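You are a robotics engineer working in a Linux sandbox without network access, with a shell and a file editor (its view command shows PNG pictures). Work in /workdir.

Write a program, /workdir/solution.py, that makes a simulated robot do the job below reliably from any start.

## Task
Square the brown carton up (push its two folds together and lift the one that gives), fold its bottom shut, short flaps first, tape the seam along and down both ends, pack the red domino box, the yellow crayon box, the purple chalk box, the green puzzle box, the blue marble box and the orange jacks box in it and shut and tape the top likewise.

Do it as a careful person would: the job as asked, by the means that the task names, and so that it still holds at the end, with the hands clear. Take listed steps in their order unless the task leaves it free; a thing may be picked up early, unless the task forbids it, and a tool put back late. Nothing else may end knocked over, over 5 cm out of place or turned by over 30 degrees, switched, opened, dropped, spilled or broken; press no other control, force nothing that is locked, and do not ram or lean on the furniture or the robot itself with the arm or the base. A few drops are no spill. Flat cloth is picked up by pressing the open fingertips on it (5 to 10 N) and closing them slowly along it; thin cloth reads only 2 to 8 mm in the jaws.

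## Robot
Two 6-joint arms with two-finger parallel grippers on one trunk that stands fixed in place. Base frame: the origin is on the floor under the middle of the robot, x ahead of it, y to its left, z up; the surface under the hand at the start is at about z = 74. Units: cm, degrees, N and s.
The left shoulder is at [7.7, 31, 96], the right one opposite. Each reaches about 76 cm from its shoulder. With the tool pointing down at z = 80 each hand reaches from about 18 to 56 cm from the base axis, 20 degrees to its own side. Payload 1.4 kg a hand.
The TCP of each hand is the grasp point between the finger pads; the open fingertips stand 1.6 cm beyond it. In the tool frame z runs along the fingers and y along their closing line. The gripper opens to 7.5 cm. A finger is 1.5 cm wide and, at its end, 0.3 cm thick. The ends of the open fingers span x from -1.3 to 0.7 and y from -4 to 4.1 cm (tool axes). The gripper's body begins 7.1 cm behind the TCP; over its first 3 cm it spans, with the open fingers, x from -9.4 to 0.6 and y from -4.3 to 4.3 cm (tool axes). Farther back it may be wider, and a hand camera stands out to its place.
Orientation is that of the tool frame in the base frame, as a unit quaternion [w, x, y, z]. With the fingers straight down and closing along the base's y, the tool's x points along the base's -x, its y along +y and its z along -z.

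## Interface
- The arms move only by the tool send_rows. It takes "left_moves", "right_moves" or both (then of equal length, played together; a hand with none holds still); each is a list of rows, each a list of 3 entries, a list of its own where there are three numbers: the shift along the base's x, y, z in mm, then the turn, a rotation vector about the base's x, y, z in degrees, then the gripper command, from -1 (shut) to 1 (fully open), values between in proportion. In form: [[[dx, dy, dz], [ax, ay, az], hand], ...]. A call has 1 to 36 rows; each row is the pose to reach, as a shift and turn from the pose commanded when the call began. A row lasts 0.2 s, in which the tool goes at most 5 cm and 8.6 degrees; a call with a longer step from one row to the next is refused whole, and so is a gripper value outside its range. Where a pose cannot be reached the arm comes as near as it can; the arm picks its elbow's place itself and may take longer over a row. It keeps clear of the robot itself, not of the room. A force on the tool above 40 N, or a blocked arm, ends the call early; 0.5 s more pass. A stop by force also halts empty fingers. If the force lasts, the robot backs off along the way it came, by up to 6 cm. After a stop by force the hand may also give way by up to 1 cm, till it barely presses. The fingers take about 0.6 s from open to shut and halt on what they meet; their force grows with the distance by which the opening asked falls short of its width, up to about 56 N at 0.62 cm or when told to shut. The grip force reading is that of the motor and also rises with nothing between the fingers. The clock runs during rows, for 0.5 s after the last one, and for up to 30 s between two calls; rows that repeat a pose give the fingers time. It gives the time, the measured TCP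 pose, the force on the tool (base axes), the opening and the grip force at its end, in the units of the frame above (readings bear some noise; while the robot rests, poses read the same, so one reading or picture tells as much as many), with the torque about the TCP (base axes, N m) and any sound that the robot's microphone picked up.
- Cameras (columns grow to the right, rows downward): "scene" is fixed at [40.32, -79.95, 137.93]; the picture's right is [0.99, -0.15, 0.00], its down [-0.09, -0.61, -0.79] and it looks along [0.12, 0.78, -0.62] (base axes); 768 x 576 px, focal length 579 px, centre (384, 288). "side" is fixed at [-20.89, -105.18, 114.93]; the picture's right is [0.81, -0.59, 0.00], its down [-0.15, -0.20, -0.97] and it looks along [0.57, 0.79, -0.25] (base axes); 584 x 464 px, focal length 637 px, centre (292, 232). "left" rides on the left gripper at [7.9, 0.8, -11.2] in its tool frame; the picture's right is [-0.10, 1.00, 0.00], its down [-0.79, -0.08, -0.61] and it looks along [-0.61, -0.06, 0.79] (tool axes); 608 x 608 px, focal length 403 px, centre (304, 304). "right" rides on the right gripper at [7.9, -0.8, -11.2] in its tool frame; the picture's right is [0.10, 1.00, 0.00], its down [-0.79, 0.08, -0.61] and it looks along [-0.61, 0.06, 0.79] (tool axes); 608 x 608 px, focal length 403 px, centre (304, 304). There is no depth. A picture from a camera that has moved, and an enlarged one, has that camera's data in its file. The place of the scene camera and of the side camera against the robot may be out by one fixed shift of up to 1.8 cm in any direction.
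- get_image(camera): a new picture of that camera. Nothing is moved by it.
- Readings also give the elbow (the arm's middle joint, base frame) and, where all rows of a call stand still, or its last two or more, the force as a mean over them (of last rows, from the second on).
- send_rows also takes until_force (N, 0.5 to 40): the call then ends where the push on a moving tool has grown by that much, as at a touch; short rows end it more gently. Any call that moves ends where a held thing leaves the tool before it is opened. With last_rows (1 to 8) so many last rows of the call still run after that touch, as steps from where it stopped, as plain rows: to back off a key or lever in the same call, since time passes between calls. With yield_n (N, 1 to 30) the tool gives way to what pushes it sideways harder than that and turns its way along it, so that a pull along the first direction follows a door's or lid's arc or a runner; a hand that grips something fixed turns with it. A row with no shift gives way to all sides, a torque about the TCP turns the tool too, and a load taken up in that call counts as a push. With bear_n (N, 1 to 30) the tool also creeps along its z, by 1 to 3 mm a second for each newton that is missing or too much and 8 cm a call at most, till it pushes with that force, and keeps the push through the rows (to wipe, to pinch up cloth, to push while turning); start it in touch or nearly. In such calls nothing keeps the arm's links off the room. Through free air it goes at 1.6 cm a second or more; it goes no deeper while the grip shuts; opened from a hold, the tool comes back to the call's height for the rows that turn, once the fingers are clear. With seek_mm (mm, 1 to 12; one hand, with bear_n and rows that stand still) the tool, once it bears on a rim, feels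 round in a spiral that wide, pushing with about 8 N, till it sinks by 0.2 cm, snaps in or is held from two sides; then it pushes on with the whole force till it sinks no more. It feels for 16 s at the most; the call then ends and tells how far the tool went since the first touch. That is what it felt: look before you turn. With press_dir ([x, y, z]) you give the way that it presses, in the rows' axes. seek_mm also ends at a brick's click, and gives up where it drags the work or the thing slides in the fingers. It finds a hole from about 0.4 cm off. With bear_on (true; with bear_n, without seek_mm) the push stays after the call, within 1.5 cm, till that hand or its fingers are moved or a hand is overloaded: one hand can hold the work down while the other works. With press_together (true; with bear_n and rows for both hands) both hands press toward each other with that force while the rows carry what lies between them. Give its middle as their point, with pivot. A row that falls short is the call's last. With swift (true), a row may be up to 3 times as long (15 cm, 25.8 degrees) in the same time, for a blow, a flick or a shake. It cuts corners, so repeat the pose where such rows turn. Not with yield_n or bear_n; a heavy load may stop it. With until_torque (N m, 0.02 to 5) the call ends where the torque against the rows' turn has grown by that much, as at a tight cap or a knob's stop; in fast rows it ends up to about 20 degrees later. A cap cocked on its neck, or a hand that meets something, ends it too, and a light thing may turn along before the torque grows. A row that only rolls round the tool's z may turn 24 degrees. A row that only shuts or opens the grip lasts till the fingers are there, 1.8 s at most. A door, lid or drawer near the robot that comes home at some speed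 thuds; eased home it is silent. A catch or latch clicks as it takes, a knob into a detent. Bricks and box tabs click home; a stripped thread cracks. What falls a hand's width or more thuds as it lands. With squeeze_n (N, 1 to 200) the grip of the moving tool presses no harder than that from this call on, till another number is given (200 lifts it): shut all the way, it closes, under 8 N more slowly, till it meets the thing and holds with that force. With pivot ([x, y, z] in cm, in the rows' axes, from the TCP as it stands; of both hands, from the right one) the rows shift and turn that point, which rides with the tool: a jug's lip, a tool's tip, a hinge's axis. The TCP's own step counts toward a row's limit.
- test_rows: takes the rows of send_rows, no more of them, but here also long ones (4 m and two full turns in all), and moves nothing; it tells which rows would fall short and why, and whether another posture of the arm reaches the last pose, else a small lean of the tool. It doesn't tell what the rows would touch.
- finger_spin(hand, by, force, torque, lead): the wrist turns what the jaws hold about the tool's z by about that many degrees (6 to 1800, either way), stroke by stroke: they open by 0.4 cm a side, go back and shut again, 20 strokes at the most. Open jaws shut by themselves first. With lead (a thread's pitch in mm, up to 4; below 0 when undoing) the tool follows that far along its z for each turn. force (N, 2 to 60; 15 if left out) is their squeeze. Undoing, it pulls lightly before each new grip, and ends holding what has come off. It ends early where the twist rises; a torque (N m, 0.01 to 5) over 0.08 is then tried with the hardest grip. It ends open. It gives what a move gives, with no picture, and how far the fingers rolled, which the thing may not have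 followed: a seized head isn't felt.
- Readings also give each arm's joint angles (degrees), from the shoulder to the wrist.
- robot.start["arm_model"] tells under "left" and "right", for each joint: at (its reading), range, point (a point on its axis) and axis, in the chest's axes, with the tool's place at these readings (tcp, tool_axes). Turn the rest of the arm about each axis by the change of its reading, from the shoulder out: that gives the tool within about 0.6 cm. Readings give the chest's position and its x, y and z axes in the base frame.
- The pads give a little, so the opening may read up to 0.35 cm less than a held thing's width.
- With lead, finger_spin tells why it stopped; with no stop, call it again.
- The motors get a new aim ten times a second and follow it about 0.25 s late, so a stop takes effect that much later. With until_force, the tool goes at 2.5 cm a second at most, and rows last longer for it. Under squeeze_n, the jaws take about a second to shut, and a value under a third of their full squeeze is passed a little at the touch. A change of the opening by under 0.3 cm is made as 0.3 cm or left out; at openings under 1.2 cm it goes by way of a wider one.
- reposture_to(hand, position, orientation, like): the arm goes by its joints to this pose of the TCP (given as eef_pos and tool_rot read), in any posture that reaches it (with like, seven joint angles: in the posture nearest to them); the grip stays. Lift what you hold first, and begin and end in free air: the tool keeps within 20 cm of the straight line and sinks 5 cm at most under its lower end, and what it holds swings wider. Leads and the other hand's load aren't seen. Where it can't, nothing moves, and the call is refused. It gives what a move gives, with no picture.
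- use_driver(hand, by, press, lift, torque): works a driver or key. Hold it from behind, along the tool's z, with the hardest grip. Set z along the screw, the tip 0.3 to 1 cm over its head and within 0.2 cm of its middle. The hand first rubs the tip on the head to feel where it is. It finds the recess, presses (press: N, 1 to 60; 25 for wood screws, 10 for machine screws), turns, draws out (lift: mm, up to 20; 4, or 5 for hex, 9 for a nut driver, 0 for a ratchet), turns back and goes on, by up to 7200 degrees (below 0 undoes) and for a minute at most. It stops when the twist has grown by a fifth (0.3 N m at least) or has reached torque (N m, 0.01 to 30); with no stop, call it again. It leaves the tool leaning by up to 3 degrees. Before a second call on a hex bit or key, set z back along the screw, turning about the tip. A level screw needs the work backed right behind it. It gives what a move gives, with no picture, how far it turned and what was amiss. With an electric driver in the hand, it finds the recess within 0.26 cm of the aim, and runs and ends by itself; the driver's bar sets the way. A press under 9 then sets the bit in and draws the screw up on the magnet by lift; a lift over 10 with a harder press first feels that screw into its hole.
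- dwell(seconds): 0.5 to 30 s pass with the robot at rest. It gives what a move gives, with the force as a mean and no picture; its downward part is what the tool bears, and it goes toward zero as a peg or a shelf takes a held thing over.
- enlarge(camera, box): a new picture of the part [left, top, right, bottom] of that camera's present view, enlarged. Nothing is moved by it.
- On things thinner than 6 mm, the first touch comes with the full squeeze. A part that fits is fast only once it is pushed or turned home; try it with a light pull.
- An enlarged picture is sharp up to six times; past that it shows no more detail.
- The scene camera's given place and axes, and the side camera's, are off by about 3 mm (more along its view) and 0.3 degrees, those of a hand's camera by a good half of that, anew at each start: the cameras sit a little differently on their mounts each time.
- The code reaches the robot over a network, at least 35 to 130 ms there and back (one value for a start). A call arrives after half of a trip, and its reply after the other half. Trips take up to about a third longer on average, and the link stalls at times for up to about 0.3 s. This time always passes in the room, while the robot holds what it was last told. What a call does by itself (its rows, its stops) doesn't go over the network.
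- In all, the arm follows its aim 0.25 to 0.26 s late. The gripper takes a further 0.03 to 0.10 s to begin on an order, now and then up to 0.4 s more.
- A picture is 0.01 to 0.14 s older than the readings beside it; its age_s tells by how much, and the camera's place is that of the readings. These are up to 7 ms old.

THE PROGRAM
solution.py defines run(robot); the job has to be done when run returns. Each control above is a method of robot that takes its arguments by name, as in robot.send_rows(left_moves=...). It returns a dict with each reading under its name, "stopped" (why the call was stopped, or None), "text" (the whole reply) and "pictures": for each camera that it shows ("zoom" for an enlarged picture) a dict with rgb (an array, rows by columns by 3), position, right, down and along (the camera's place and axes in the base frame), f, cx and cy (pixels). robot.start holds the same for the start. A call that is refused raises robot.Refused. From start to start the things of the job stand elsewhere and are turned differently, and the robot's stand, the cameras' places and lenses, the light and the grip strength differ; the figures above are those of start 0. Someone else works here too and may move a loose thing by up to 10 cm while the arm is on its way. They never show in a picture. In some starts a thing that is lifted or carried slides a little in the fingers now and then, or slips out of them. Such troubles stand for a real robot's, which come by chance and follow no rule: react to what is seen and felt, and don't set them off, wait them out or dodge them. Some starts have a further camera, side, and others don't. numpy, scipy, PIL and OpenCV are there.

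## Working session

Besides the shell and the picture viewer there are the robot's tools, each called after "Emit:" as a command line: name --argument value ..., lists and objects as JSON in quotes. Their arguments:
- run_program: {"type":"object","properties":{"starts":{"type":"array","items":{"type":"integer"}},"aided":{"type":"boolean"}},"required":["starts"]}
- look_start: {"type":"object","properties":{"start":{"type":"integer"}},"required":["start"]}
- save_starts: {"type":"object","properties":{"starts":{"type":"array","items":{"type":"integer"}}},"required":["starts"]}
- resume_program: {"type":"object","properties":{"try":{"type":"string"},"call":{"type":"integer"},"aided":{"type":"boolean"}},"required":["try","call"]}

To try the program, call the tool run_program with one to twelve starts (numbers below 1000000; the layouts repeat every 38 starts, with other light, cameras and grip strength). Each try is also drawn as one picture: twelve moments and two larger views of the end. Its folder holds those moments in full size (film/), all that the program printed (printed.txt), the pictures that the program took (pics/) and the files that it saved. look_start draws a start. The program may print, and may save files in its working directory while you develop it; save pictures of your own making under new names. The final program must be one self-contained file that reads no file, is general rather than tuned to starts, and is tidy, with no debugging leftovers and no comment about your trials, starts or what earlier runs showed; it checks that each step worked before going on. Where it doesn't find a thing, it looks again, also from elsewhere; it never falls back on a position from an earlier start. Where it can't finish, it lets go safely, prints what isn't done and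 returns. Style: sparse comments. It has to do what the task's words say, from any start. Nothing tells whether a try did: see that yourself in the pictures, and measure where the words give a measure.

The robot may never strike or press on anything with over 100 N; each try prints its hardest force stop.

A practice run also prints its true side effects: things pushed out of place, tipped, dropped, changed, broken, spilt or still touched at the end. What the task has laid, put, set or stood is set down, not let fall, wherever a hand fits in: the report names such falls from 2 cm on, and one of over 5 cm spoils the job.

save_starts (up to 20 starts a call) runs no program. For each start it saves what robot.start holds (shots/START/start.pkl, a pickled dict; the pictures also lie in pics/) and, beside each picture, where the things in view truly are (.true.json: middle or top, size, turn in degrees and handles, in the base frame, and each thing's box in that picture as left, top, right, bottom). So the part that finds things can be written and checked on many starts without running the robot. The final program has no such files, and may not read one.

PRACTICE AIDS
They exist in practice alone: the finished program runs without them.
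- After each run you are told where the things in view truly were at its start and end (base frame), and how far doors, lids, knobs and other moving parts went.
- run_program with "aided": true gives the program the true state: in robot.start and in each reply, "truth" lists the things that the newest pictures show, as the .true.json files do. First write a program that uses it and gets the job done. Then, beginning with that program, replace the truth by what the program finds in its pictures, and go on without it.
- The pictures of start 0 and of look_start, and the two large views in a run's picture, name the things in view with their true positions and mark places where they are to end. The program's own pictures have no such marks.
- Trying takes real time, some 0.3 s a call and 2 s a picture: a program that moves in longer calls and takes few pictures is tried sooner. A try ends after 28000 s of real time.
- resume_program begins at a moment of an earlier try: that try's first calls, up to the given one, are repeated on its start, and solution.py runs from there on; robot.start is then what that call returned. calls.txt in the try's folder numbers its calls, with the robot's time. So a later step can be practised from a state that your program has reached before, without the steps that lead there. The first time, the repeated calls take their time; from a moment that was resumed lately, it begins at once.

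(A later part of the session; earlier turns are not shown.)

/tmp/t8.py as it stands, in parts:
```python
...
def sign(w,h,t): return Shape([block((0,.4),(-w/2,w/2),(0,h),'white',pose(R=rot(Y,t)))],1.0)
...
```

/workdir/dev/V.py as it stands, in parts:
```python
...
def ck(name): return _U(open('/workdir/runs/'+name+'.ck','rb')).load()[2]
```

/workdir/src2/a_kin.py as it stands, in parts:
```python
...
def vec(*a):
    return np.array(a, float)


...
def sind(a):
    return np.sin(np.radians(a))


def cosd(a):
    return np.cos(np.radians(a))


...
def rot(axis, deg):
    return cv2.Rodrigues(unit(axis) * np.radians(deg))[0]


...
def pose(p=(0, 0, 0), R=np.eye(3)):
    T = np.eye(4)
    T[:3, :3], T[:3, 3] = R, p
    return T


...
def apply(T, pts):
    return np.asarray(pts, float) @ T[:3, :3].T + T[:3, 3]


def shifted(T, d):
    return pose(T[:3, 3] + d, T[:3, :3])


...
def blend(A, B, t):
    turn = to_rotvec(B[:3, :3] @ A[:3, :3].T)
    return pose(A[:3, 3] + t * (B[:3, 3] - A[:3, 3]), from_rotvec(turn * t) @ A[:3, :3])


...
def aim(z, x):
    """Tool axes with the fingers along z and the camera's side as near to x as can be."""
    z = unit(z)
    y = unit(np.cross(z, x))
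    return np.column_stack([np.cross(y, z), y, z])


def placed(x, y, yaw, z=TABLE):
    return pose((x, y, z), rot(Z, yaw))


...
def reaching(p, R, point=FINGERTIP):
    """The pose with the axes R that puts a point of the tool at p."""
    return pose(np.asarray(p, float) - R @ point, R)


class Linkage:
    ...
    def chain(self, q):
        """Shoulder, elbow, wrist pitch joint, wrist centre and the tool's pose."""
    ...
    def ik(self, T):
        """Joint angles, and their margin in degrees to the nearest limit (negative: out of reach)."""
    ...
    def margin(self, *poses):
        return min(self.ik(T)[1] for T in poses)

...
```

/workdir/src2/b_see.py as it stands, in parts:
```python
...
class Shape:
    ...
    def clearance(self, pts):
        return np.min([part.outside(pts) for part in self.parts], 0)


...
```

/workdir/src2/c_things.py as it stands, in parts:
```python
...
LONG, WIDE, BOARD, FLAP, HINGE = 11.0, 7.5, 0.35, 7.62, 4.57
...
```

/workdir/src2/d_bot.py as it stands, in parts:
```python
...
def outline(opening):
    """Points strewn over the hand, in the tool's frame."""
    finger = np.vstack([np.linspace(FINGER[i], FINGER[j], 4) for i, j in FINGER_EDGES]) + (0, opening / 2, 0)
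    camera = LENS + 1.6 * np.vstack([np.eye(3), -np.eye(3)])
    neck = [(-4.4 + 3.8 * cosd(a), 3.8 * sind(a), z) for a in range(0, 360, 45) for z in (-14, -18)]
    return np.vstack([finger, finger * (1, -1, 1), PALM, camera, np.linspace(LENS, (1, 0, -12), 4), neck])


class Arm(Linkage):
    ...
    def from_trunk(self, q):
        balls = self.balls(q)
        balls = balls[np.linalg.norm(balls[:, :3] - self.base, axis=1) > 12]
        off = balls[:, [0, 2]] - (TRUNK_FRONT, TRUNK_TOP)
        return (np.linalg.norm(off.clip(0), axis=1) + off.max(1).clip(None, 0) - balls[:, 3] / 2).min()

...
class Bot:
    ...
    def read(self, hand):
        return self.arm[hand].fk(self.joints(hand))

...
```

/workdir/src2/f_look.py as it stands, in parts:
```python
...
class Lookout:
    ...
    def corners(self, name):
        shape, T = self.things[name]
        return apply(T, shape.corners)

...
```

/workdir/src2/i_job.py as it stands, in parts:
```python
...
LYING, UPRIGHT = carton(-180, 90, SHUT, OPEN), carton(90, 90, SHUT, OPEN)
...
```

View /workdir/pics/a.png

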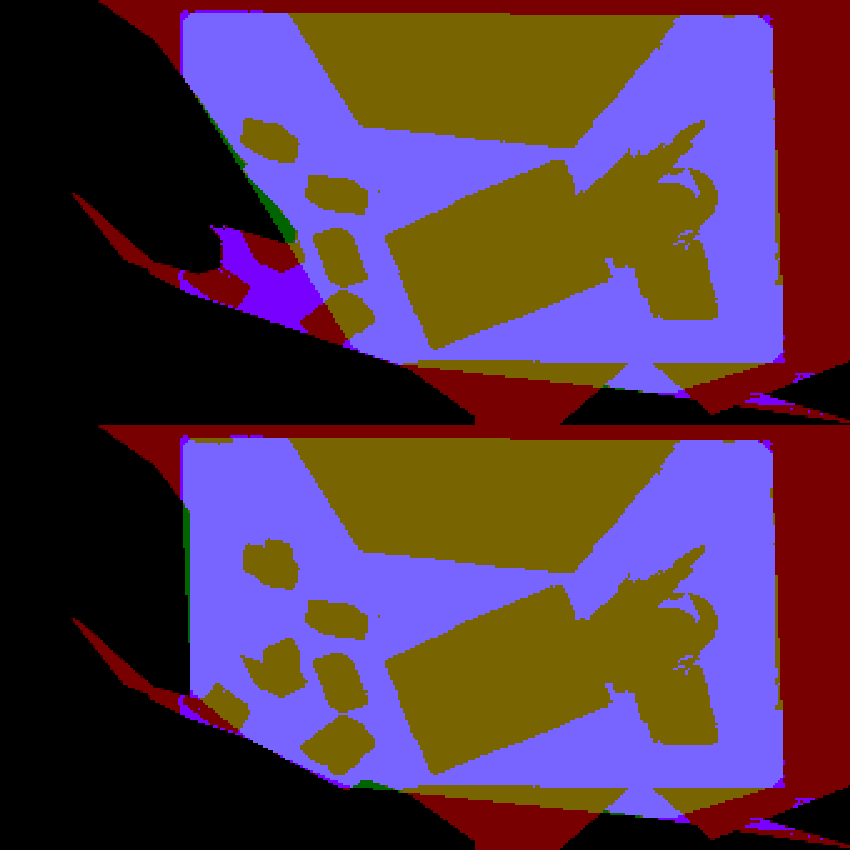

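```bash
cd /workdir && cat dev/clamps.py; python3 dev/clamps.py 096 | cut -c1-170 | awk 'NR<=140' | grep -v "^$" | head -120
```

```text
import re,sys,glob,numpy as np
def vecs(l): return [np.array(list(map(float,m.split()))) for m in re.findall(r'\[([^\]]*)\]',l.split('heard')[0])]
for d in sorted(glob.glob(f'/workdir/runs/{sys.argv[1]}_*')):
    log=open(d+'/log.txt').read(); ck={m[1]:int(m[2]) for m in re.finditer(r'CHECKPOINT (\w+) call (\d+)',log)}
    cur=None; out=[]
    for l in open(d+'/trace.txt'):
        m=re.match(r'(\d+) \S*>clamp:(\d+) ',l)
        if not m: continue
        v=vecs(l)
        if len(v)==6:
            if cur is None: cur=dict(n=int(m[1]),dist=np.linalg.norm(v[0]-v[3]),a0=np.degrees(np.arctan2(*(v[0]-v[3])[1::-1])),F=np.linalg.norm(v[2]),ahead=[],ez=[])
            line=v[0]-v[3]; g=line-v[1]+v[4]; cur['ahead'].append(np.degrees(np.arctan2(line[1],line[0])-np.arctan2(g[1],g[0]))); cur['a1']=np.degrees(np.arctan2(g[1],g[0])); cur['ez'].append((v[1][2],v[4][2]))
        elif cur:
            blocked=not np.any(v[1]) and not np.any(v[3])
            print(d[-2:],cur['n'],'L' if cur['n']>ck.get('orange',1e9) else 'e','d%.0f F%.0f'%(cur['dist'],cur['F']),'%.0f>%.0f'%(cur['a0'],cur['a1']),np.round(cur['ahead']).astype(int),'ez',np.round(cur['ez'][-1],1),'BLOCK'*blocked); cur=None
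t0 354 e d23 F11 91>125 [-2  0  1] ez [-0.3  0.4] BLOCK
t0 386 e d15 F11 39>97 [ 1  9 19 11] ez [-1.3  1.4] BLOCK
t0 417 e d16 F11 111>132 [-4  0 -1] ez [ 0.3 -0. ] BLOCK
t0 451 e d23 F11 44>89 [0 4 3 3 1 0] ez [-0.7  0.7] 
t0 587 e d23 F11 109>92 [-1  0 -2 -2] ez [ 0.3 -0.5] 
t0 643 e d23 F11 106>91 [-1 -2 -1  1] ez [ 0.3 -0.3] 
t0 697 e d23 F11 131>94 [-1 -2 -4 -4 -4] ez [-0.1 -0.9] 
t1 423 e d22 F11 90>131 [ 0  2  1 -1] ez [-0.8  0.7] BLOCK
t1 457 e d16 F11 47>81 [ 3 34 33] ez [-2.6  2.7] BLOCK
t1 488 e d23 F11 30>91 [ 2  2  0 -2 -1  0] ez [-0.4 -0.1] 
t2 399 e d23 F11 85>137 [-1 -1 -1 -2 -1  0] ez [-0.6  0.7] 
t2 426 e d16 F11 46>114 [-2 -3 -3  3] ez [-0.6 -0.5] BLOCK
t2 460 e d23 F11 39>91 [-2 -3 -3 -2 -1 -1] ez [-0.1 -0.5] 
t2 602 e d23 F11 105>90 [0 2 0 0] ez [-0.3 -0.4] 
t2 655 e d23 F11 112>93 [ 0  4 -3 -1] ez [ 0.3 -0.4] 
t2 708 e d23 F11 108>92 [ 0  2 -2 -1] ez [ 0.2 -0.3] 
t2 764 e d23 F11 112>93 [-1  2 -3 -2] ez [ 0.5 -0.4] 
t3 387 e d23 F11 88>138 [-1 -1 -1 -1 -2 -1] ez [-0.1  0.8] 
t3 414 e d16 F11 50>92 [ 1  3 10] ez [-0.5  0.2] BLOCK
t3 445 e d23 F11 39>90 [0 2 1 0 0 1] ez [-0.7  0.2] 
t3 472 e d23 F11 91>89 [0 0 1 1] ez [-0.1 -0.2] 
t3 604 e d23 F11 111>91 [ 0  4 -1 -1] ez [ 0.2 -0.2] 
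t3 658 e d23 F11 109>91 [-1  2 -1  0] ez [ 0.4 -0.3] 
t3 732 e d23 F11 95>90 [0 8 8 0 0] ez [0.2 0.8] 
t3 782 e d23 F11 90>88 [-1  4  2  2] ez [0.1 0.2] 
t3 1138 L d23 F11 90>90 [ 1  2  1  0 -1] ez [-0.1 -0.9] 
t3 1347 L d23 F11 81>87 [-1  3  3  2] ez [-0.2 -0.3] 
t4 533 e d22 F11 83>119 [ 0 -2 -3] ez [-0.3  0.3] BLOCK
t4 566 e d15 F11 35>75 [ 1 14 16] ez [-1.1  0.9] BLOCK
t4 600 e d15 F11 97>100 [-3] ez [ 0.8 -0.2] BLOCK
t4 629 e d15 F11 109>130 [-3 -4 -4] ez [0.6 0.4] BLOCK
t4 662 e d22 F11 39>91 [-1  0  0  0 -1  0] ez [0.5 0. ] 
t4 791 e d23 F11 99>94 [-1 -4 -4 -1] ez [ 0.9 -1. ] 
t4 839 e d22 F11 88>91 [-3 -2 -2 -1  0] ez [ 1.2 -0.5] 
t4 1304 L d23 F11 88>95 [-2 -6 -6 -4 -2] ez [ 0.4 -0.5] 
t4 1557 L d22 F11 91>114 [-1 -3] ez [ 0.2 -0.3] BLOCK
t4 1589 L d15 F11 36>74 [ 3 12 17] ez [-1.8  0.2] BLOCK
t4 1622 L d15 F11 95>98 [-2] ez [ 0.7 -0.2] BLOCK
t4 1653 L d16 F11 107>110 [-4] ez [ 1.4 -0.4] BLOCK
t4 1682 L d16 F10 105>108 [-4] ez [ 1.4 -0.1] BLOCK
t6 362 e d21 F5 112>91 [ 0 -2  0 -1] ez [ 1.2 -0.2] 
t6 388 e d21 F5 104>107 [-3] ez [ 1.5 -0.4] 
t6 411 e d21 F5 111>112 [-2] ez [ 1.4 -0.3] 
t7 371 e d22 F11 88>134 [ 0  1 -1 -2  0] ez [-0.2  0.9] BLOCK
t7 405 e d16 F11 47>90 [ 2  8 22] ez [-1.6  1.5] BLOCK
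t7 436 e d23 F11 37>90 [1 2 1 1 0 0] ez [0.1 0.5] 
t7 465 e d23 F11 101>92 [ 1 -2 -2 -1] ez [-0.3 -0.2] 
t7 491 e d23 F11 95>90 [0 0 0 0] ez [ 0.2 -0.2] 
t7 656 e d23 F11 102>93 [ 1  2 -3 -2] ez [ 1.7 -0.4] 
t7 704 e d23 F11 89>89 [-2  2  2  1  2] ez [ 0.6 -0.2] 
t7 1079 L d23 F11 92>92 [-1 -3 -2 -2 -1] ez [ 0.3 -0.9] 
t7 1233 L d23 F11 81>84 [-1  5  6  5] ez [-0.5  0.2] 
t7 1392 L d22 F11 85>128 [-1 -2 -2 -2] ez [ 0.1 -0.1] BLOCK
t7 1426 L d16 F11 44>98 [ 2  7 12  9] ez [-1.3 -0.3] BLOCK
t7 1458 L d16 F11 115>143 [-2 -2 -8 -6] ez [0.9 0. ] 
t7 1484 L d23 F11 48>84 [2 7 6 6 4] ez [-2.2 -0.1] 
t7 1512 L d23 F11 85>91 [ 1  2 -1  2] ez [-0.1  0.5] 
t8 393 e d22 F11 85>119 [0 1 0] ez [-1.5  1.3] BLOCK
t8 426 e d15 F11 36>96 [ 0  7 14  7] ez [-1.2  0.3] BLOCK
t8 461 e d15 F11 103>109 [-6] ez [ 1.3 -1. ] BLOCK
t8 492 e d23 F11 31>91 [0 1 2 2 0 0] ez [0.1 0.1] 
t8 520 e d23 F11 92>90 [ 0 -1  0  0] ez [ 0.6 -0. ] 
t8 733 e d23 F11 99>88 [-1 -8  2 -3] ez [ 1.6 -0.6] 
t8 773 e d23 F11 88>90 [-2  2  2  1 -1] ez [ 1.7 -0.6] 
t8 1128 L d23 F11 86>93 [-2 -3 -2 -2 -1] ez [ 0.2 -0.9] 
t8 1458 L d22 F11 91>125 [-3 -3 -2] ez [0.1 0. ] BLOCK
t8 1491 L d16 F11 47>80 [ 4 18 26] ez [-1.9  1.2] BLOCK
t8 1522 L d16 F11 110>124 [-2 -5] ez [0.6 0.2] BLOCK
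t8 1554 L d16 F11 113>135 [-2 -2 -7] ez [0.2 0.2] BLOCK
t8 1587 L d22 F11 47>90 [ 2  0  1  0 -1] ez [-0.4 -0.1] 
t8 1615 L d23 F11 83>91 [ 0  4 -1  0] ez [-0.1  0.5] 
t9 420 e d23 F11 86>136 [ 0  1  1 -1  0  0] ez [-0.7  0.8] 
t9 449 e d16 F11 44>91 [-1  9 20] ez [-1.5  1.6] BLOCK
t9 482 e d23 F11 35>89 [-2  1  2  3  1  0] ez [-0.5 -0.1] 
t9 618 e d23 F11 110>91 [ 0  5 -1 -1] ez [ 0.4 -0.4] 
t9 664 e d23 F11 100>91 [-1 -2 -1 -1] ez [ 0.3 -0.9] 
t9 704 e d23 F11 89>90 [-2  2  2  0  0] ez [ 1.4 -0.4] 
t9 1069 L d23 F11 89>90 [ 0  0 -1  0  1] ez [-0.1 -1. ] 
t9 1321 L d23 F11 90>134 [-2 -3 -3 -4] ez [0.3 0.1] BLOCK
t9 1355 L d16 F11 53>92 [ 6 12  9] ez [-1.6  0.1] BLOCK
t9 1386 L d16 F11 114>141 [-2 -1 -5 -2] ez [0.1 0.3] 
t9 1412 L d23 F11 46>91 [ 2 -2  0 -1 -1] ez [-0.5  0. ] 
t9 1440 L d23 F11 85>89 [2 4 2 1] ez [-0.3  0.5] 
```

```bash
cd /workdir && cat src2/a_kin.py | sed -n 95,208p; cat dev/ed.py
```

```text
def turned(T, R, about):
    return pose(about + R @ (T[:3, 3] - about), R @ T[:3, :3])


def blend(A, B, t):
    turn = to_rotvec(B[:3, :3] @ A[:3, :3].T)
    return pose(A[:3, 3] + t * (B[:3, 3] - A[:3, 3]), from_rotvec(turn * t) @ A[:3, :3])


def gap(A, B):
    return np.linalg.norm(A[:3, 3] - B[:3, 3]), np.linalg.norm(to_rotvec(B[:3, :3] @ A[:3, :3].T))


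def aim(z, x):
    """Tool axes with the fingers along z and the camera's side as near to x as can be."""
    z = unit(z)
    y = unit(np.cross(z, x))
    return np.column_stack([np.cross(y, z), y, z])


def placed(x, y, yaw, z=TABLE):
    return pose((x, y, z), rot(Z, yaw))


def yaw_of(T):
    return atand(T[1, 0], T[0, 0])


def nudged(T, x):
    """The pose after a shift (cm) and a turn (degrees) in its own axes."""
    return T @ pose(x[:3], from_rotvec(x[3:6]))


def leaning(toward, deg):
    """The direction that points down, tilted by deg toward a level direction."""
    return -Z * cosd(deg) + np.asarray(toward, float) * sind(deg)


def reaching(p, R, point=FINGERTIP):
    """The pose with the axes R that puts a point of the tool at p."""
    return pose(np.asarray(p, float) - R @ point, R)


class Linkage:
    """An arm's kinematics, with the errors of its joints' zeros and of its place."""

    def __init__(self, hand):
        self.side = 1.0 if hand == "left" else -1.0
        self.offset, self.shift = np.zeros(6), np.zeros(3)

    @property
    def base(self):
        return vec(6, 30 * self.side, 96) + self.shift

    def chain(self, q):
        """Shoulder, elbow, wrist pitch joint, wrist centre and the tool's pose."""
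        s, q = self.side, q + self.offset
        yaw = rot(Z, -s * q[0])
        shoulder = self.base + 2 * yaw[:, 0]
        elbow = shoulder + UPPER * yaw @ vec(sind(q[1]), 0, cosd(q[1]))
        a = q[1] + q[2] - FORE_BEND
        pitch = elbow + FORE * yaw @ vec(sind(a), 0, cosd(a))
        Rp = yaw @ rot(Y, q[1] + q[2] + q[3] - 180)
        wrist = pitch - WRIST * Rp[:, 2]
        R = Rp @ rot(X, s * (q[4] - 90)) @ rot(Z, s * q[5]) @ DOWN
        return shoulder, elbow, pitch, wrist, pose(wrist + R @ TCP_FROM_WRIST, R)

    def fk(self, q):
        return self.chain(q)[4]

    def ik(self, T):
        """Joint angles, and their margin in degrees to the nearest limit (negative: out of reach)."""
        s = self.side
        w = T[:3, 3] - T[:3, :3] @ TCP_FROM_WRIST - self.base
        yaw = atand(w[1], w[0])
        M = rot(Z, -yaw) @ T[:3, :3] @ DOWN
        roll = -np.degrees(np.arcsin(np.clip(M[1, 2], -1, 1)))
        pitch, spin = atand(M[0, 2], M[2, 2]), atand(M[1, 0], M[1, 1])
        r, h = np.hypot(w[0], w[1]) - 2 + WRIST * sind(pitch), w[2] + WRIST * cosd(pitch)
        d = np.hypot(r, h)
        bend = np.degrees(np.arccos(np.clip((d * d - UPPER ** 2 - FORE ** 2) / (2 * UPPER * FORE), -1, 1)))
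        q2 = atand(r, h) - atand(FORE * sind(bend), UPPER + FORE * cosd(bend))
        q3 = bend + FORE_BEND
        q = vec(-s * yaw, q2, q3, pitch + 180 - q2 - q3, 90 + s * roll, s * spin) - self.offset
        return q, min((q - Q_LOW).min(), (Q_HIGH - q).min(), 6 * (UPPER + FORE - 0.4 - d))

    def margin(self, *poses):
        return min(self.ik(T)[1] for T in poses)

    def give(self, q, force, point):
        """The degrees by which the joints give while they exert this force at a point of the tool."""
        s = self.side
        shoulder, elbow, pitch, wrist, T = self.chain(q)
        across = rot(Z, -s * q[0])[:, 1]
        axes = [-s * Z, across, across, across, s * np.cross(across, unit(pitch - wrist)), -s * T[:3, 2]]
        places = [self.base, shoulder, elbow, pitch, wrist, wrist]
        torque = np.einsum("ij,ij->i", axes, np.cross(apply(T, point) - places, force)) / 100
        return np.degrees(torque / STIFFNESS)

    def eased(self, T, point=FINGERTIP, margin=3.0):
        """The pose, spun and pitched about a point of the tool by as little as its reach asks for."""
        p, spin = apply(T, point), self.ik(T)[0][5]
        excess = np.clip(spin - np.clip(spin, Q_LOW[5] + margin + 1, Q_HIGH[5] - margin - 1), -14, 14)
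        T = turned(T, rot(T[:3, 2], self.side * excess), p)
        across = np.cross(Z, apply(T, -TCP_FROM_WRIST) - self.base)
        best = None
        for deg in sorted(np.arange(-30, 61.0), key=abs):
            U = turned(T, rot(across, -deg), p)
            m = self.margin(U)
            if m >= margin:
                return U
            if best is None or m > best[0] + 0.2:
                best = m, U
        return best[1]
def sub(f,a,b,n=1):
    f=f if '/' in f else next(x for x in __import__('glob').glob('/workdir/src2/'+f+'_*.py'))
    s=open(f).read(); assert a in s,(f,a); open(f,'w').write(s.replace(a,b) if n==0 else s.replace(a,b,n))
def between(f,a,b,new):
    f=f if '/' in f else next(x for x in __import__('glob').glob('/workdir/src2/'+f+'_*.py'))
    s=open(f).read(); i=s.index(a); k=s.index(b,i+1) if b else len(s); open(f,'w').write(s[:i]+new+s[k:])
```

```bash
cd /workdir && grep -n -B6 -A8 "fall short" runs/096_start3/log.txt | cut -c1-260 | head -60; grep -n -B5 -A12 "fall short" runs/096_start1/log.txt | cut -c1-260 | head -40
```

```text
39-  see persist:2375>recover:2361 (44.2,-12.6,-86)->(43.2,-15.7,-69) r-90 w90 n874 sh0.57 sc0.41 v3 | [50.0, -13.2, 86.1] yaw 112.0 tilt 90 wall 88.3 bbf=90 fbf=90 lbf=90 rbf=90
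40-  see slide:1576>clamp:1554 (43.0,-13.0,-90)->(43.3,-13.2,-87) r-90 w90 n880 sh0.59 sc0.31 v3 | [50.6, -12.9, 86.1] yaw 94.0 tilt 90 wall 88.3 bbf=90 fbf=90 lbf=90 rbf=90
41-  !! FAIL turn_over:2267>tumble:1979 the carton has slipped out of the hands
42-  see persist:2375>recover:2361 (43.3,-13.2,-87)->(43.4,-15.0,-70) r-90 w90 n911 sh0.58 sc0.40 v3 | [50.3, -12.6, 86.1] yaw 111.0 tilt 90 wall 88.3 bbf=90 fbf=90 lbf=90 rbf=90
43-  see slide:1576>clamp:1554 (43.0,-13.0,-90)->(43.3,-13.1,-88) r-90 w90 n879 sh0.58 sc0.27 v3 | [50.7, -13.1, 86.1] yaw 93.0 tilt 90 wall 88.3 bbf=90 fbf=90 lbf=90 rbf=90
44-  see turn_over:2267>tumble:1983 (47.0,-19.0,-90)->(46.3,-18.9,-83) r-180 w90 n333 sh0.87 sc0.64 v1 | [46.1, -19.4, 74.2] yaw 97.0 tilt 0 wall 88.3 bbf=90 ftf=5
45:  !! FAIL set_on_end:2017>send:717 left hand would fall short: row 1, 2 (row 1: the arm would meet the robot's body; short by 0.8 cm an
46-  see persist:2375>recover:2361 (46.3,-18.9,-83)->(29.8,-11.9,-86) r-180 w90 n361 sh0.53 sc0.43 v3 | [18.5, -14.1, 78.7] yaw 96.0 tilt 90 wall 88.3 bbf=90 ftf=5
47-  see slide:1576>clamp:1554 (48.0,-19.0,-90)->(48.0,-19.5,-89) r-180 w90 n853 sh0.30 sc0.10 v3 | [35.5, -19.7, 78.7] yaw 91.0 tilt 90 wall 88.3 fbf=90 ftf=5 rbf=90
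48-  !! FAIL set_on_end:2014>approach:1460 the carton has moved
49-  see persist:2375>recover:2361 (47.4,-17.3,-88)->(43.5,-18.9,-89) r90 w90 n889 sh0.67 sc0.34 v3 | [35.5, -19.7, 78.7] yaw 91.0 tilt 90 wall 88.3 fbf=90 ftf=5 lbf=90 rbf=90
50-CHECKPOINT upright call 769 t 1218.1 real 1066
51-  see slide:1576>clamp:1554 (40.0,-26.0,-90)->(40.5,-26.1,-90) r90 w90 n801 sh0.63 sc0.34 v3 | [32.6, -26.5, 78.7] yaw 90.0 tilt 90 wall 88.3 fbf=90 ftf=5 rbf=90
52-  see pack:2347>look_inside:2301 (40.5,-26.1,-90)->(40.4,-26.3,-90) r90 w90 n590 sh0.65 sc0.17 v3 | [32.5, -26.5, 78.7] yaw 90.0 tilt 90 wall 88.3 bbf=90 ftf=5
53-  TOY red [-4.7  3.1  2.4] -1 0
34-  see tape_half:2226>let_up:2238 (43.0,-13.2,-90)->(43.1,-12.8,-89) r-90 w90 n772 sh0.50 sc0.12 v3 | [51.0, -12.5, 86.1] yaw 91.0 tilt 90 wall 89.2 bbf=90 fbf=90 lbf=90 rbf=90
35-  see tape_on:2262>tape_half:2229 (43.1,-12.8,-89)->(43.2,-12.9,-90) r-90 w90 n689 sh0.51 sc0.20 v3 | [51.0, -12.5, 86.1] yaw 91.0 tilt 90 wall 89.2 bbf=90 fbf=90 lbf=90 rbf=90
36-  tape [ 6.3 21.3] rips 9 True
37-CHECKPOINT taped call 585 t 948.0 real 821
38-  see turn_over:2267>tumble:1983 (47.0,-19.0,-90)->(45.6,-19.2,-82) r-180 w90 n349 sh0.83 sc0.67 v1 | [45.8, -19.1, 74.2] yaw 98.0 tilt 0 wall 89.1 bbf=90 btf=5 ftf=6
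39:  !! FAIL set_on_end:2017>send:717 left hand would fall short: row 1, 2 (row 1: the arm would meet the robot's body; short by 0.8 cm an
40-  !! FAIL recover:2361>see_carton:1147 the carton is not to be seen as it should be
41-  !! FAIL recover:2361>see_carton:1147 the carton is not to be seen as it should be
42-  !! FAIL recover:2361>see_carton:1147 the carton is not to be seen as it should be
43-  !! FAIL recover:2361>see_carton:1147 the carton is not to be seen as it should be
44-ABORT Failure('the carton is not to be seen as it should be') [('main', 2603), ('persist', 2375), ('recover', 2361), ('_seen', 2504), ('see_carton', 1147), ('expect', 38)]
45-  TRUE abort [20.2, -15.3, 77.2] yaw 104.0 tilt 79 wall 89.2 btf=5 ftf=6 lbf=90
```

```bash
cd /workdir && sed -n 2012,2022p runs/096_start3/solution.py; grep -n "set_on_end" runs/096_start3/trace.txt | tail -12 | cut -c1-200; awk '$1>=688 && $1<=705' runs/096_start3/trace.txt | cut -c1-160
```

```text
        clear = before_edge(G)
        bot.jaws(left=4.5, rows=2)
        self.approach(left=T @ clear)
        bot.settle("left")
        bot.move(left=T @ G, step=1.2)
        bot.settle("left", tries=1)
        bot.jaws(left=0, squeeze=30, rows=6)
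        held = 0.1 < bot.width("left") < 1.2
        if held:
            bot.move(left=[F @ G for F in frames[1:]] + [shifted(frames[-1] @ G, -0.2 * Z)], step=1.2, turn=4)
        bot.jaws(left=3.5)
117:203 set_on_end:2015>settle:802 l [ 32.3 -10.5  89.3] e[ 0.1 -0.1  0.2] r1 w4.54
118:205 set_on_end:2015>settle:802 l [ 32.2 -10.   88.9] e[ 0.   0.4 -0.2] r1 w4.54
119:207 set_on_end:2015>settle:802 l [ 32.1 -10.5  89.1] e[-0.1 -0.2 -0. ] r0 w4.54
120:208 stand:2032>set_on_end:2016 l [ 37.  -11.1  89.2] e[ 0.1 -0.1 -0.3] r1 w4.54
121:209 set_on_end:2017>settle:802 l [ 36.9 -11.   89.5] e[-0. -0.  0.] r0 w4.54
122:210 set_on_end:2018>jaws:828 l [ 36.9 -11.   90.3] e[-0.1 -0.1  0.8] r2 w0.28
123:211 stand:2032>set_on_end:2021 l [ 51.3 -11.2  95.7] e[ 0.6 -0.   0.6] r2 w0.28
124:212 set_on_end:2022>jaws:828 l [ 51.2 -11.2  95.7] e[ 0.6 -0.   0.5] r2 w3.48
125:213 stand:2032>set_on_end:2023 l [ 50.8 -10.2 100.3] e[ 0.1 -0.   0.4] r1 w3.48
445:696 set_on_end:2013>jaws:828 l [ 30.7  15.9 100.5] e[ 0.2 -0.   0.2] r0 w4.56
447:703 turn_over:2270>set_on_end:2016 l [ 38.7 -20.1  90. ] e[ 0.  -0.1  0.5] r0 w4.56
474:749 set_on_end:2013>jaws:828 l [34.7 -3.7 97.3] e[-0.3  0.2  0.1] r1 w4.56
688 turn_over:2267>tumble:1976 l [43.2 -6.7 91.5] e[-2.7 -1.1 -0.4] r6 w5.6 p[  0. -10.  -0.] r [ 48.2 -27.9  94.7] e[1.3 0.3 1.8] r5 w0.0 p[-0. 10.  0.]
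689 turn_over:2267>tumble:1976 l [46.1 -8.7 92.9] e[-2.  -1.1  0.9] r5 w5.62 p[  0. -10.   0.] r [ 51.  -30.1  93.8] e[1.5 0.1 0.8] r5 w0.0 p[-0. 10. -0.]
690 turn_over:2267>tumble:1980 l [46.1 -8.8 84.8] e[-2.  -1.2  1.7] r6 w5.62 p[  0. -10.   0.] r [ 50.7 -30.1  84.4] e[1.3 0.  0.5] r5 w0.0 p[-0. 10. -0.]
691 turn_over:2267>tumble:1981 l [47.9 -6.  83.2] e[-0.2 -0.1  0.1] r1 w5.56 r [ 49.6 -32.   84.5] e[ 0.1 -0.1  0.6] r1 w0.0
692 turn_over:2267>tumble:1982 l [48.1 -3.  84.7] e[ 0.  -0.1 -0.6] r0 w5.56 r [ 49.6 -35.1  86.6] e[ 0.1 -0.2  0.3] r1 w0.0
693 stand_back:910>travel:883 l [ 30.7  15.9 100.5] e[0.2 0.  0.1] r0 w5.56
694 stand_back:910>travel:883 r [ 24.8 -24.9 100.2] e[-0.1  0.1  0.1] r0 w0.0
696 set_on_end:2013>jaws:828 l [ 30.7  15.9 100.5] e[ 0.2 -0.   0.2] r0 w4.56
698 approach:1453>travel:883 l [ 32.5 -19.7  89. ] e[-0.2  0.  -0.1] r1 w4.56
703 turn_over:2270>set_on_end:2016 l [ 38.7 -20.1  90. ] e[ 0.  -0.1  0.5] r0 w4.56
```

```bash
cd /workdir && cat > /tmp/a.py <<'E'
exec(open('/workdir/dev/V.py').read())
j=ck('096_start3/taped'); arm=j.bot.arm['left']; before=LYING
for P in [(46.3,-18.9,-83),(45.6,-19.2,-82),(47,-19,-90),(46,-19,-90),(46,-19,-95),(48,-19,-90),(48,-19,-84),(48,-16,-90),(47,-16,-90),(47,-16,-84),(47,-13,-90),(49.5,-17,-96)]:
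        T=placed(*P); place=j.landing
        far, near = before.corners[:, 1].max(), before.corners[:, 1].min()
        pivots = T @ pose(far * Y), placed(*place, -90) @ pose(-(WIDE + BOARD) * Y)
        frames = [shifted(blend(*pivots, t * t), min(1.5, 9 * t, 9 - 9 * t) * Z) @ pose(R=rot(X, -90 * t)) @ pose(-far * Y)
                  for t in np.linspace(0, 1, 10)]
        def pinch(x, lean, deep):
            R = aim(Y * cosd(lean) + X * sind(lean), Y * sind(lean) - X * cosd(lean))
            return reaching((x, near + deep, 2 * WIDE + 1.5 * BOARD), R, vec(-0.3, 0, 1.2))
        def before_edge(G):
            raised = G @ pose(R=rot(X, 14 * np.sign(G[2, 1])))
            return shifted(raised, (near - 2.4 - G[1, 3]) * Y - X)
        def merit(G):
            room, q = before.clearance(apply(G, outline(3.0))).min(), arm.ik(T @ before_edge(G))[0]
            margins = [arm.margin(T @ G) + 8, arm.margin(frames[-1] @ shifted(G, -4.5 * Y)), 4 * arm.from_trunk(q),
                       4 * arm.from_trunk(arm.ik(T @ G)[0])]
            return min(*margins, 6, 30 * room - 9) + G[1, 3] - near - abs(G[0, 3]) / 2
        p=max(product((1, 0, -2, -4), (45, 52, 60, 68), (2.6, 3.2, 4)),key=lambda p:merit(pinch(*p))); G=pinch(*p)
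        print(P,p,round(merit(G),1),'trunk',round(arm.from_trunk(arm.ik(T@G)[0]),1),round(arm.from_trunk(arm.ik(T@before_edge(G))[0]),1),'margin',round(arm.margin(T@G)),round(arm.margin(frames[-1] @ shifted(G, -4.5 * Y))),arm.ik(T@G)[0].round(),arm.chain(arm.ik(T@G)[0])[2].round(1))
E
python3 /tmp/a.py; sed -n 1,45p src2/a_kin.py
```

```text
(46.3, -18.9, -83) (0, 52, 4) 5.8 trunk 0.8 0.8 margin 14 3 [ 68.  54. 109. -74. 112. -88.] [19.8 -3.3 89.5]
(45.6, -19.2, -82) (0, 52, 4) 4.8 trunk 0.5 0.6 margin 15 3 [ 69.  55. 108. -73. 115. -88.] [19.2 -4.  89.5]
(47, -19, -90) (0, 52, 4) 5.8 trunk 1.9 0.8 margin 11 3 [ 64.  53. 114. -77. 101. -88.] [21.3 -0.8 89.5]
(46, -19, -90) (0, 52, 4) 5.8 trunk 1.2 0.8 margin 11 3 [ 65.  52. 115. -77. 103. -88.] [20.5 -0.8 89.5]
(46, -19, -95) (0, 52, 4) 5.8 trunk 1.8 0.8 margin 8 3 [ 63.  51. 118. -80.  95. -88.] [21.3  1.  89.5]
(48, -19, -90) (1, 60, 2.6) 8.2 trunk 2.8 1.6 margin 11 12 [ 62.  52. 114. -77.  91. -88.] [22.4 -0.1 89.5]
(48, -19, -84) (1, 60, 2.6) 6.9 trunk 2.1 1.2 margin 14 12 [ 65.  54. 110. -74. 100. -88.] [21.6 -2.3 89.5]
(48, -16, -90) (1, 60, 2.6) 8.2 trunk 2.6 1.6 margin 6 12 [ 60.  50. 121. -82.  89. -88.] [22.2  2.8 89.5]
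(47, -16, -90) (0, 52, 4) 5.8 trunk 1.7 0.8 margin 6 3 [ 62.  50. 121. -82.  99. -88.] [21.1  2.  89.5]
(47, -16, -84) (0, 52, 4) 5.8 trunk 1.2 0.8 margin 10 3 [ 65.  52. 117. -78. 108. -88.] [20.4 -0.2 89.5]
(47, -13, -90) (0, 52, 4) 5.8 trunk 1.5 0.8 margin 2 3 [ 60.  48. 128. -86.  97. -88.] [20.9  4.9 89.5]
(49.5, -17, -96) (1, 60, 2.6) 8.2 trunk 4.8 3.8 margin 7 12 [ 55.  51. 120. -81.  79. -88.] [24.6  3.7 89.5]
import re
from contextlib import suppress
from functools import lru_cache
from itertools import product

import cv2
import numpy as np
from scipy import ndimage
from scipy.optimize import least_squares
from scipy.spatial.transform import Rotation

# ---------------------------------------------------------------- geometry

X, Y, Z = np.eye(3)
TABLE = 74.0
HANDS = ("left", "right")
OTHER = {"left": "right", "right": "left"}
DOWN = np.diag([-1.0, 1.0, -1.0])
Q_LOW = np.array([-148.0, -88, 2, -88, 2, -118])
Q_HIGH = np.array([173.0, 118, 175, 88, 178, 118])
UPPER, FORE, FORE_BEND, WRIST = 26.4, 25.224, 13.76, 7.4
TCP_FROM_WRIST = np.array([4.4, 0, 16.63])
STIFFNESS = np.array([80.0, 80, 80, 10, 10, 10])  # N m/rad
STICTION = np.array([0.3, 1.2, 0.7, 0.9, 1.1, 1.0])  # degrees
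FINGERTIP = np.array([0, 0, 1.6])


class Failure(Exception):
    pass


class Moved(Failure):
    pass


def expect(condition, complaint):
    if not condition:
        raise Failure(complaint)


def vec(*a):
    return np.array(a, float)


def unit(v):
```

```bash
cd /workdir && for s in 3 7 9; do grep -n "STOP.*fold_far" runs/096_start$s/log.txt | cut -c1-220; done; for s in 3 7; do n=$(grep "CHECKPOINT orange" runs/096_start$s/log.txt | awk '{print $4}'); awk -v n=$n '$1>=n' runs/096_start$s/trace.txt | grep fold_far | head -16 | cut -c1-200; echo; done;  n=$(grep "CHECKPOINT orange" runs/096_start8/log.txt | awk '{print $4}'); awk -v n=$n '$1>=n' runs/096_start8/trace.txt | grep fold_far | head -18 | cut -c1-200
```

```text
74:  !! STOP fold_and_tape:2253>fold_far_flap:2136 stopped in row 4 (right hand): the force on the tool passed its limit at 40 N (the readings are from after the stop); the commande
70:  !! STOP fold_and_tape:2253>fold_far_flap:2136 stopped in row 4 (right hand): the force on the tool passed its limit at 42 N (the readings are from after the stop); the commande
15:  !! STOP fold_and_tape:2253>fold_far_flap:2136 stopped in row 4 (right hand): the arm was blocked; the commanded pose is now the measured one
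1222 fold_far_flap:2125>jaws:828 l [43.9 -5.  91.4] e[ 0.1 -0.2 -0.3] r1 w5.98 r [ 43.3 -21.1  91.5] e[ 0.   0.2 -0.1] r0 w6.0
1223 fold_and_tape:2253>fold_far_flap:2126 l [50.8 -8.  93.9] e[ 0.2 -0.2  0.5] r1 w5.98 r [ 50.7 -19.1  94. ] e[0.4 0.2 0.6] r1 w6.0
1224 fold_far_flap:2127>settle:802 l [50.8 -7.9 93.7] e[ 0.1 -0.1  0.3] r1 w5.98 r [ 50.5 -19.4  93.5] e[ 0.2 -0.   0.1] r0 w6.0
1225 fold_far_flap:2127>settle:802 l [50.4 -7.7 92.9] e[-0.3  0.  -0.5] r1 w5.98 r [ 50.3 -19.4  93.2] e[-0.  -0.1 -0.2] r0 w6.0
1227 fold_far_flap:2127>settle:802 l [50.6 -7.8 93. ] e[-0.  -0.  -0.3] r0 w5.98
1228 fold_and_tape:2253>fold_far_flap:2128 l [50.8 -7.9 87.2] e[-0.1 -0.1 -0.9] r1 w5.98 r [ 50.4 -19.5  88. ] e[-0.1 -0.1 -0.1] r1 w6.0
1229 fold_and_tape:2253>fold_far_flap:2131 l [51.  -7.8 84.1] e[-0.  -0.1  0.3] r0 w6.0 p[-0. -0. -2.] r [ 50.2 -19.4  83.8] e[-0.4 -0.  -0. ] r0 w6.0 p[-0. -0. -2.]
1230 fold_and_tape:2253>fold_far_flap:2131 l [51.3 -7.9 84.1] e[ 0.3 -0.1  0.4] r1 w5.12 p[-0. -0. -2.] r [ 50.4 -19.5  83.8] e[-0.2 -0.1  0. ] r0 w5.16 p[-0. -0. -1.]
1231 fold_and_tape:2253>fold_far_flap:2131 l [51.7 -7.9 84.3] e[ 0.7 -0.1  0.5] r2 w3.68 p[-0. -0. -3.] r [ 50.8 -19.5  83.9] e[ 0.2 -0.1  0.2] r1 w3.74 p[-0. -0. -1.]
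1232 fold_and_tape:2253>fold_far_flap:2131 l [52.  -7.9 84.5] e[ 1.  -0.1  0.7] r3 w1.8 p[-0. -0. -5.] r [ 51.2 -19.5  84.1] e[ 0.5 -0.1  0.3] r2 w1.76 p[-0. -0. -2.]
1233 fold_far_flap:2133>jaws:828 l [51.3 -7.9 84.3] e[ 0.3 -0.1  0.5] r1 w0.32 p[-0. -0. -5.] r [ 51.2 -19.5  84.1] e[ 0.5 -0.1  0.3] r2 w0.32 p[-0. -0. -2.]
1234 fold_and_tape:2253>fold_far_flap:2136 l [50.2 -7.9 85. ] e[-0.7 -0.1  1.2] r2 w0.4 p[-0. -0. -7.] r [ 50.1 -19.4  84.8] e[-0.4 -0.   1.1] r1 w0.46 p[-0. -0. -3.]
1235 fold_and_tape:2253>fold_far_flap:2136 l [49.9 -7.9 84.4] e[0. 0. 0.] r0 w0.34 r [ 49.7 -19.5  84.2] e[0. 0. 0.] r0 w0.36
1254 fold_far_flap:2141>jaws:828 l [32.8 -1.1 97.9] e[-0.1 -0.1 -0.1] r0 w3.54
1262 fold_far_flap:2143>settle:802 l [45.2  0.8 87.9] e[ 0.3 -0.1  0.4] r1 w3.54
1263 fold_far_flap:2143>settle:802 l [44.9  0.8 87.5] e[-0.1 -0.1  0. ] r0 w3.54

1185 fold_far_flap:2125>jaws:828 l [43.7 -4.  91. ] e[-0.   0.2 -0.6] r1 w5.98 r [ 42.8 -20.6  91.8] e[0.1 0.1 0.1] r0 w5.98
1187 fold_and_tape:2253>fold_far_flap:2126 l [50.8 -7.3 93.8] e[0.3 0.2 0.4] r1 w5.98 r [ 49.5 -18.8  93.7] e[-0.1  0.3  0.3] r1 w5.98
1188 fold_far_flap:2127>settle:802 l [50.7 -7.5 93.7] e[0.2 0.1 0.3] r0 w5.98 r [ 49.8 -19.   93.6] e[0.2 0.1 0.2] r0 w5.98
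1189 fold_far_flap:2127>settle:802 l [50.2 -7.5 92.8] e[-0.3  0.1 -0.5] r1 w5.98 r [ 49.8 -19.3  93.5] e[ 0.2 -0.2  0.1] r1 w5.98
1190 fold_far_flap:2127>settle:802 l [50.6 -7.6 93.4] e[ 0.1 -0.1  0.1] r1 w5.98 r [ 49.4 -19.   93.1] e[-0.2  0.1 -0.3] r0 w5.98
1191 fold_and_tape:2253>fold_far_flap:2128 l [50.4 -7.2 86.9] e[-0.4  0.3 -1.1] r2 w5.98 r [ 49.5 -19.   87.9] e[-0.3  0.1 -0.1] r0 w5.98
1192 fold_and_tape:2253>fold_far_flap:2131 l [50.5 -7.6 84. ] e[-0.3 -0.   0.2] r1 w5.98 p[-0. -0. -2.] r [ 49.3 -18.7  84.1] e[-0.6  0.4  0.3] r1 w5.98 p[-0. -0. -2.]
1193 fold_and_tape:2253>fold_far_flap:2131 l [50.6 -7.6 83.8] e[-0.2 -0.1 -0. ] r1 w5.11 p[-0. -0. -2.] r [ 49.8 -18.8  84.1] e[-0.1  0.3  0.3] r1 w5.11 p[-0. -0. -2.]
1194 fold_and_tape:2253>fold_far_flap:2131 l [51.2 -7.7 83.9] e[ 0.3 -0.1  0.1] r1 w3.71 p[-0. -0. -2.] r [ 50.3 -18.8  84.2] e[0.3 0.3 0.4] r1 w3.71 p[-0. -0. -3.]
1196 fold_far_flap:2131>send:734 l [51.6 -7.8 84.2] e[ 0.8 -0.2  0.4] r2 w1.44 p[-0. -0. -2.] r [ 50.8 -18.9  84.4] e[0.8 0.2 0.6] r3 w1.5 p[-0. -0. -4.]
1196 fold_and_tape:2253>fold_far_flap:2131 l [51.6 -7.8 84.2] e[ 0.8 -0.2  0.4] r2 w1.44 p[-0. -0. -2.] r [ 50.8 -18.9  84.4] e[0.8 0.2 0.6] r3 w1.5 p[-0. -0. -4.]
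1197 fold_far_flap:2133>jaws:828 l [51.1 -7.7 84.1] e[ 0.2 -0.1  0.4] r2 w0.38 p[-0. -0. -2.] r [ 50.3 -18.9  84.3] e[0.4 0.3 0.5] r1 w0.59 p[-0. -0. -4.]
1198 fold_and_tape:2253>fold_far_flap:2136 l [49.9 -7.8 85.6] e[-0.9 -0.2  1.8] r3 w0.53 p[-0. -0. -4.] r [ 49.2 -18.9  85.7] e[-0.6  0.3  1.9] r1 w0.63 p[-0. -0. -6.]
1199 fold_and_tape:2253>fold_far_flap:2136 l [49.4 -7.7 86.9] e[0. 0. 0.] r0 w1.29 r [ 48.7 -18.8  87. ] e[0. 0. 0.] r0 w1.33
1248 fold_far_flap:2125>jaws:828 l [32.6 -0.7 97.9] e[ 0.2 -0.  -0.1] r0 w6.02 r [ 34.9 -26.9  97.8] e[ 0.1  0.1 -0.2] r0 w6.02
1250 fold_and_tape:2253>fold_far_flap:2126 l [49.5 -7.7 93.8] e[-0.3 -0.3  0.4] r1 w6.02 r [ 49.  -18.8  93.6] e[0.2 0.2 0.2] r1 w6.02

1232 fold_far_flap:2125>jaws:828 l [43.  -4.9 91.2] e[-0.2 -0.  -0.4] r0 w6.02 r [ 44.  -21.4  91. ] e[ 0.  -0.  -0.6] r1 w6.04
1233 fold_and_tape:2253>fold_far_flap:2126 l [50.8 -7.3 94.1] e[0.6 0.  0.8] r2 w6.02 r [ 50.3 -18.6  92.9] e[-0.   0.3 -0.5] r1 w6.04
1234 fold_far_flap:2127>settle:802 l [49.9 -7.  92.7] e[-0.3  0.3 -0.6] r1 w6.02 r [ 50.5 -19.   93.2] e[ 0.1 -0.1 -0.1] r0 w6.04
1236 fold_far_flap:2127>settle:802 l [50.7 -7.6 94.1] e[ 0.5 -0.3  0.7] r1 w6.02
1237 fold_far_flap:2127>settle:802 l [50.  -7.1 92.4] e[-0.1  0.2 -1. ] r1 w6.02
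1238 fold_and_tape:2253>fold_far_flap:2128 l [50.  -7.  87.2] e[-0.4  0.3 -0.8] r2 w6.02 r [ 50.8 -19.1  88.6] e[ 0.2 -0.2  0.6] r1 w6.04
1239 fold_and_tape:2253>fold_far_flap:2131 l [50.2 -7.3 83.8] e[-0.3  0.   0. ] r1 w6.02 p[-0. -0. -2.] r [ 50.5 -19.1  84.3] e[-0.2 -0.2  0.5] r0 w6.04 p[-0. -0. -2.]
1240 fold_and_tape:2253>fold_far_flap:2131 l [50.4 -7.4 84. ] e[-0.1 -0.1  0.2] r0 w4.92 p[-0. -0. -2.] r [ 50.5 -19.2  83.8] e[-0.3 -0.3 -0. ] r1 w4.9 p[-0. -0. -3.]
1241 fold_and_tape:2253>fold_far_flap:2131 l [50.7 -7.4 84. ] e[ 0.1 -0.1  0.2] r1 w3.48 p[-0. -0. -2.] r [ 50.9 -19.2  83.9] e[ 0.2 -0.3  0.1] r1 w3.52 p[-0. -0. -3.]
1242 fold_and_tape:2253>fold_far_flap:2131 l [51.  -7.4 84.2] e[ 0.5 -0.1  0.4] r2 w1.74 p[-0. -0. -3.] r [ 51.4 -19.1  84.1] e[ 0.6 -0.2  0.3] r2 w1.84 p[-0. -0. -3.]
1243 fold_far_flap:2133>jaws:828 l [50.5 -7.4 84.1] e[-0.  -0.1  0.3] r1 w0.3 p[-0. -0. -3.] r [ 51.3 -19.2  84.1] e[ 0.6 -0.3  0.3] r2 w0.32 p[-0. -0. -3.]
1244 fold_and_tape:2253>fold_far_flap:2136 l [50.1 -7.5 84.1] e[-0.3 -0.2  0.4] r1 w0.32 p[-0. -0. -4.] r [ 50.8 -19.1  84.1] e[ 0.2 -0.2  0.4] r1 w0.32 p[-0. -0. -4.]
1245 fold_and_tape:2253>fold_far_flap:2136 l [49.5 -7.4 84.8] e[-0.8 -0.1  1.1] r3 w0.4 p[-0. -0. -5.] r [ 50.2 -19.1  84.9] e[-0.3 -0.2  1.2] r2 w0.42 p[-0. -0. -5.]
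1246 fold_and_tape:2253>fold_far_flap:2136 l [49.5 -7.4 83.5] e[-0.7 -0.1 -0.1] r1 w0.32 p[-0. -0. -7.] r [ 50.3 -19.2  83.7] e[-0.1 -0.3  0.2] r1 w0.32 p[-0. -0. -7.]
1247 fold_and_tape:2253>fold_far_flap:2138 l [50.  -7.4 84.1] e[-0.2 -0.1  0.5] r1 w1.94 r [ 50.4 -19.2  83.8] e[-0.1 -0.3  0.3] r1 w0.3 p[-0. -0. -5.]
1248 fold_and_tape:2253>fold_far_flap:2139 l [46.1 -5.5 86.7] e[-0.3 -0.5  0.1] r1 w1.96 r [ 50.4 -19.1  83.9] e[-0.1 -0.2  0.3] r1 w0.3 p[-0. -0. -5.]
1249 fold_far_flap:2145>settle:802 l [45.9 -4.7 86.1] e[-0.5  0.3 -0.6] r1 w1.96 r [ 50.4 -19.1  83.9] e[-0.1 -0.2  0.3] r1 w0.3 p[-0. -0. -5.]
1250 fold_far_flap:2146>jaws:828 l [46.2 -4.6 86.7] e[-0.2  0.3  0. ] r1 w0.28 r [ 50.3 -19.1  83.9] e[-0.1 -0.2  0.3] r1 w0.3 p[-0. -0. -5.]
```

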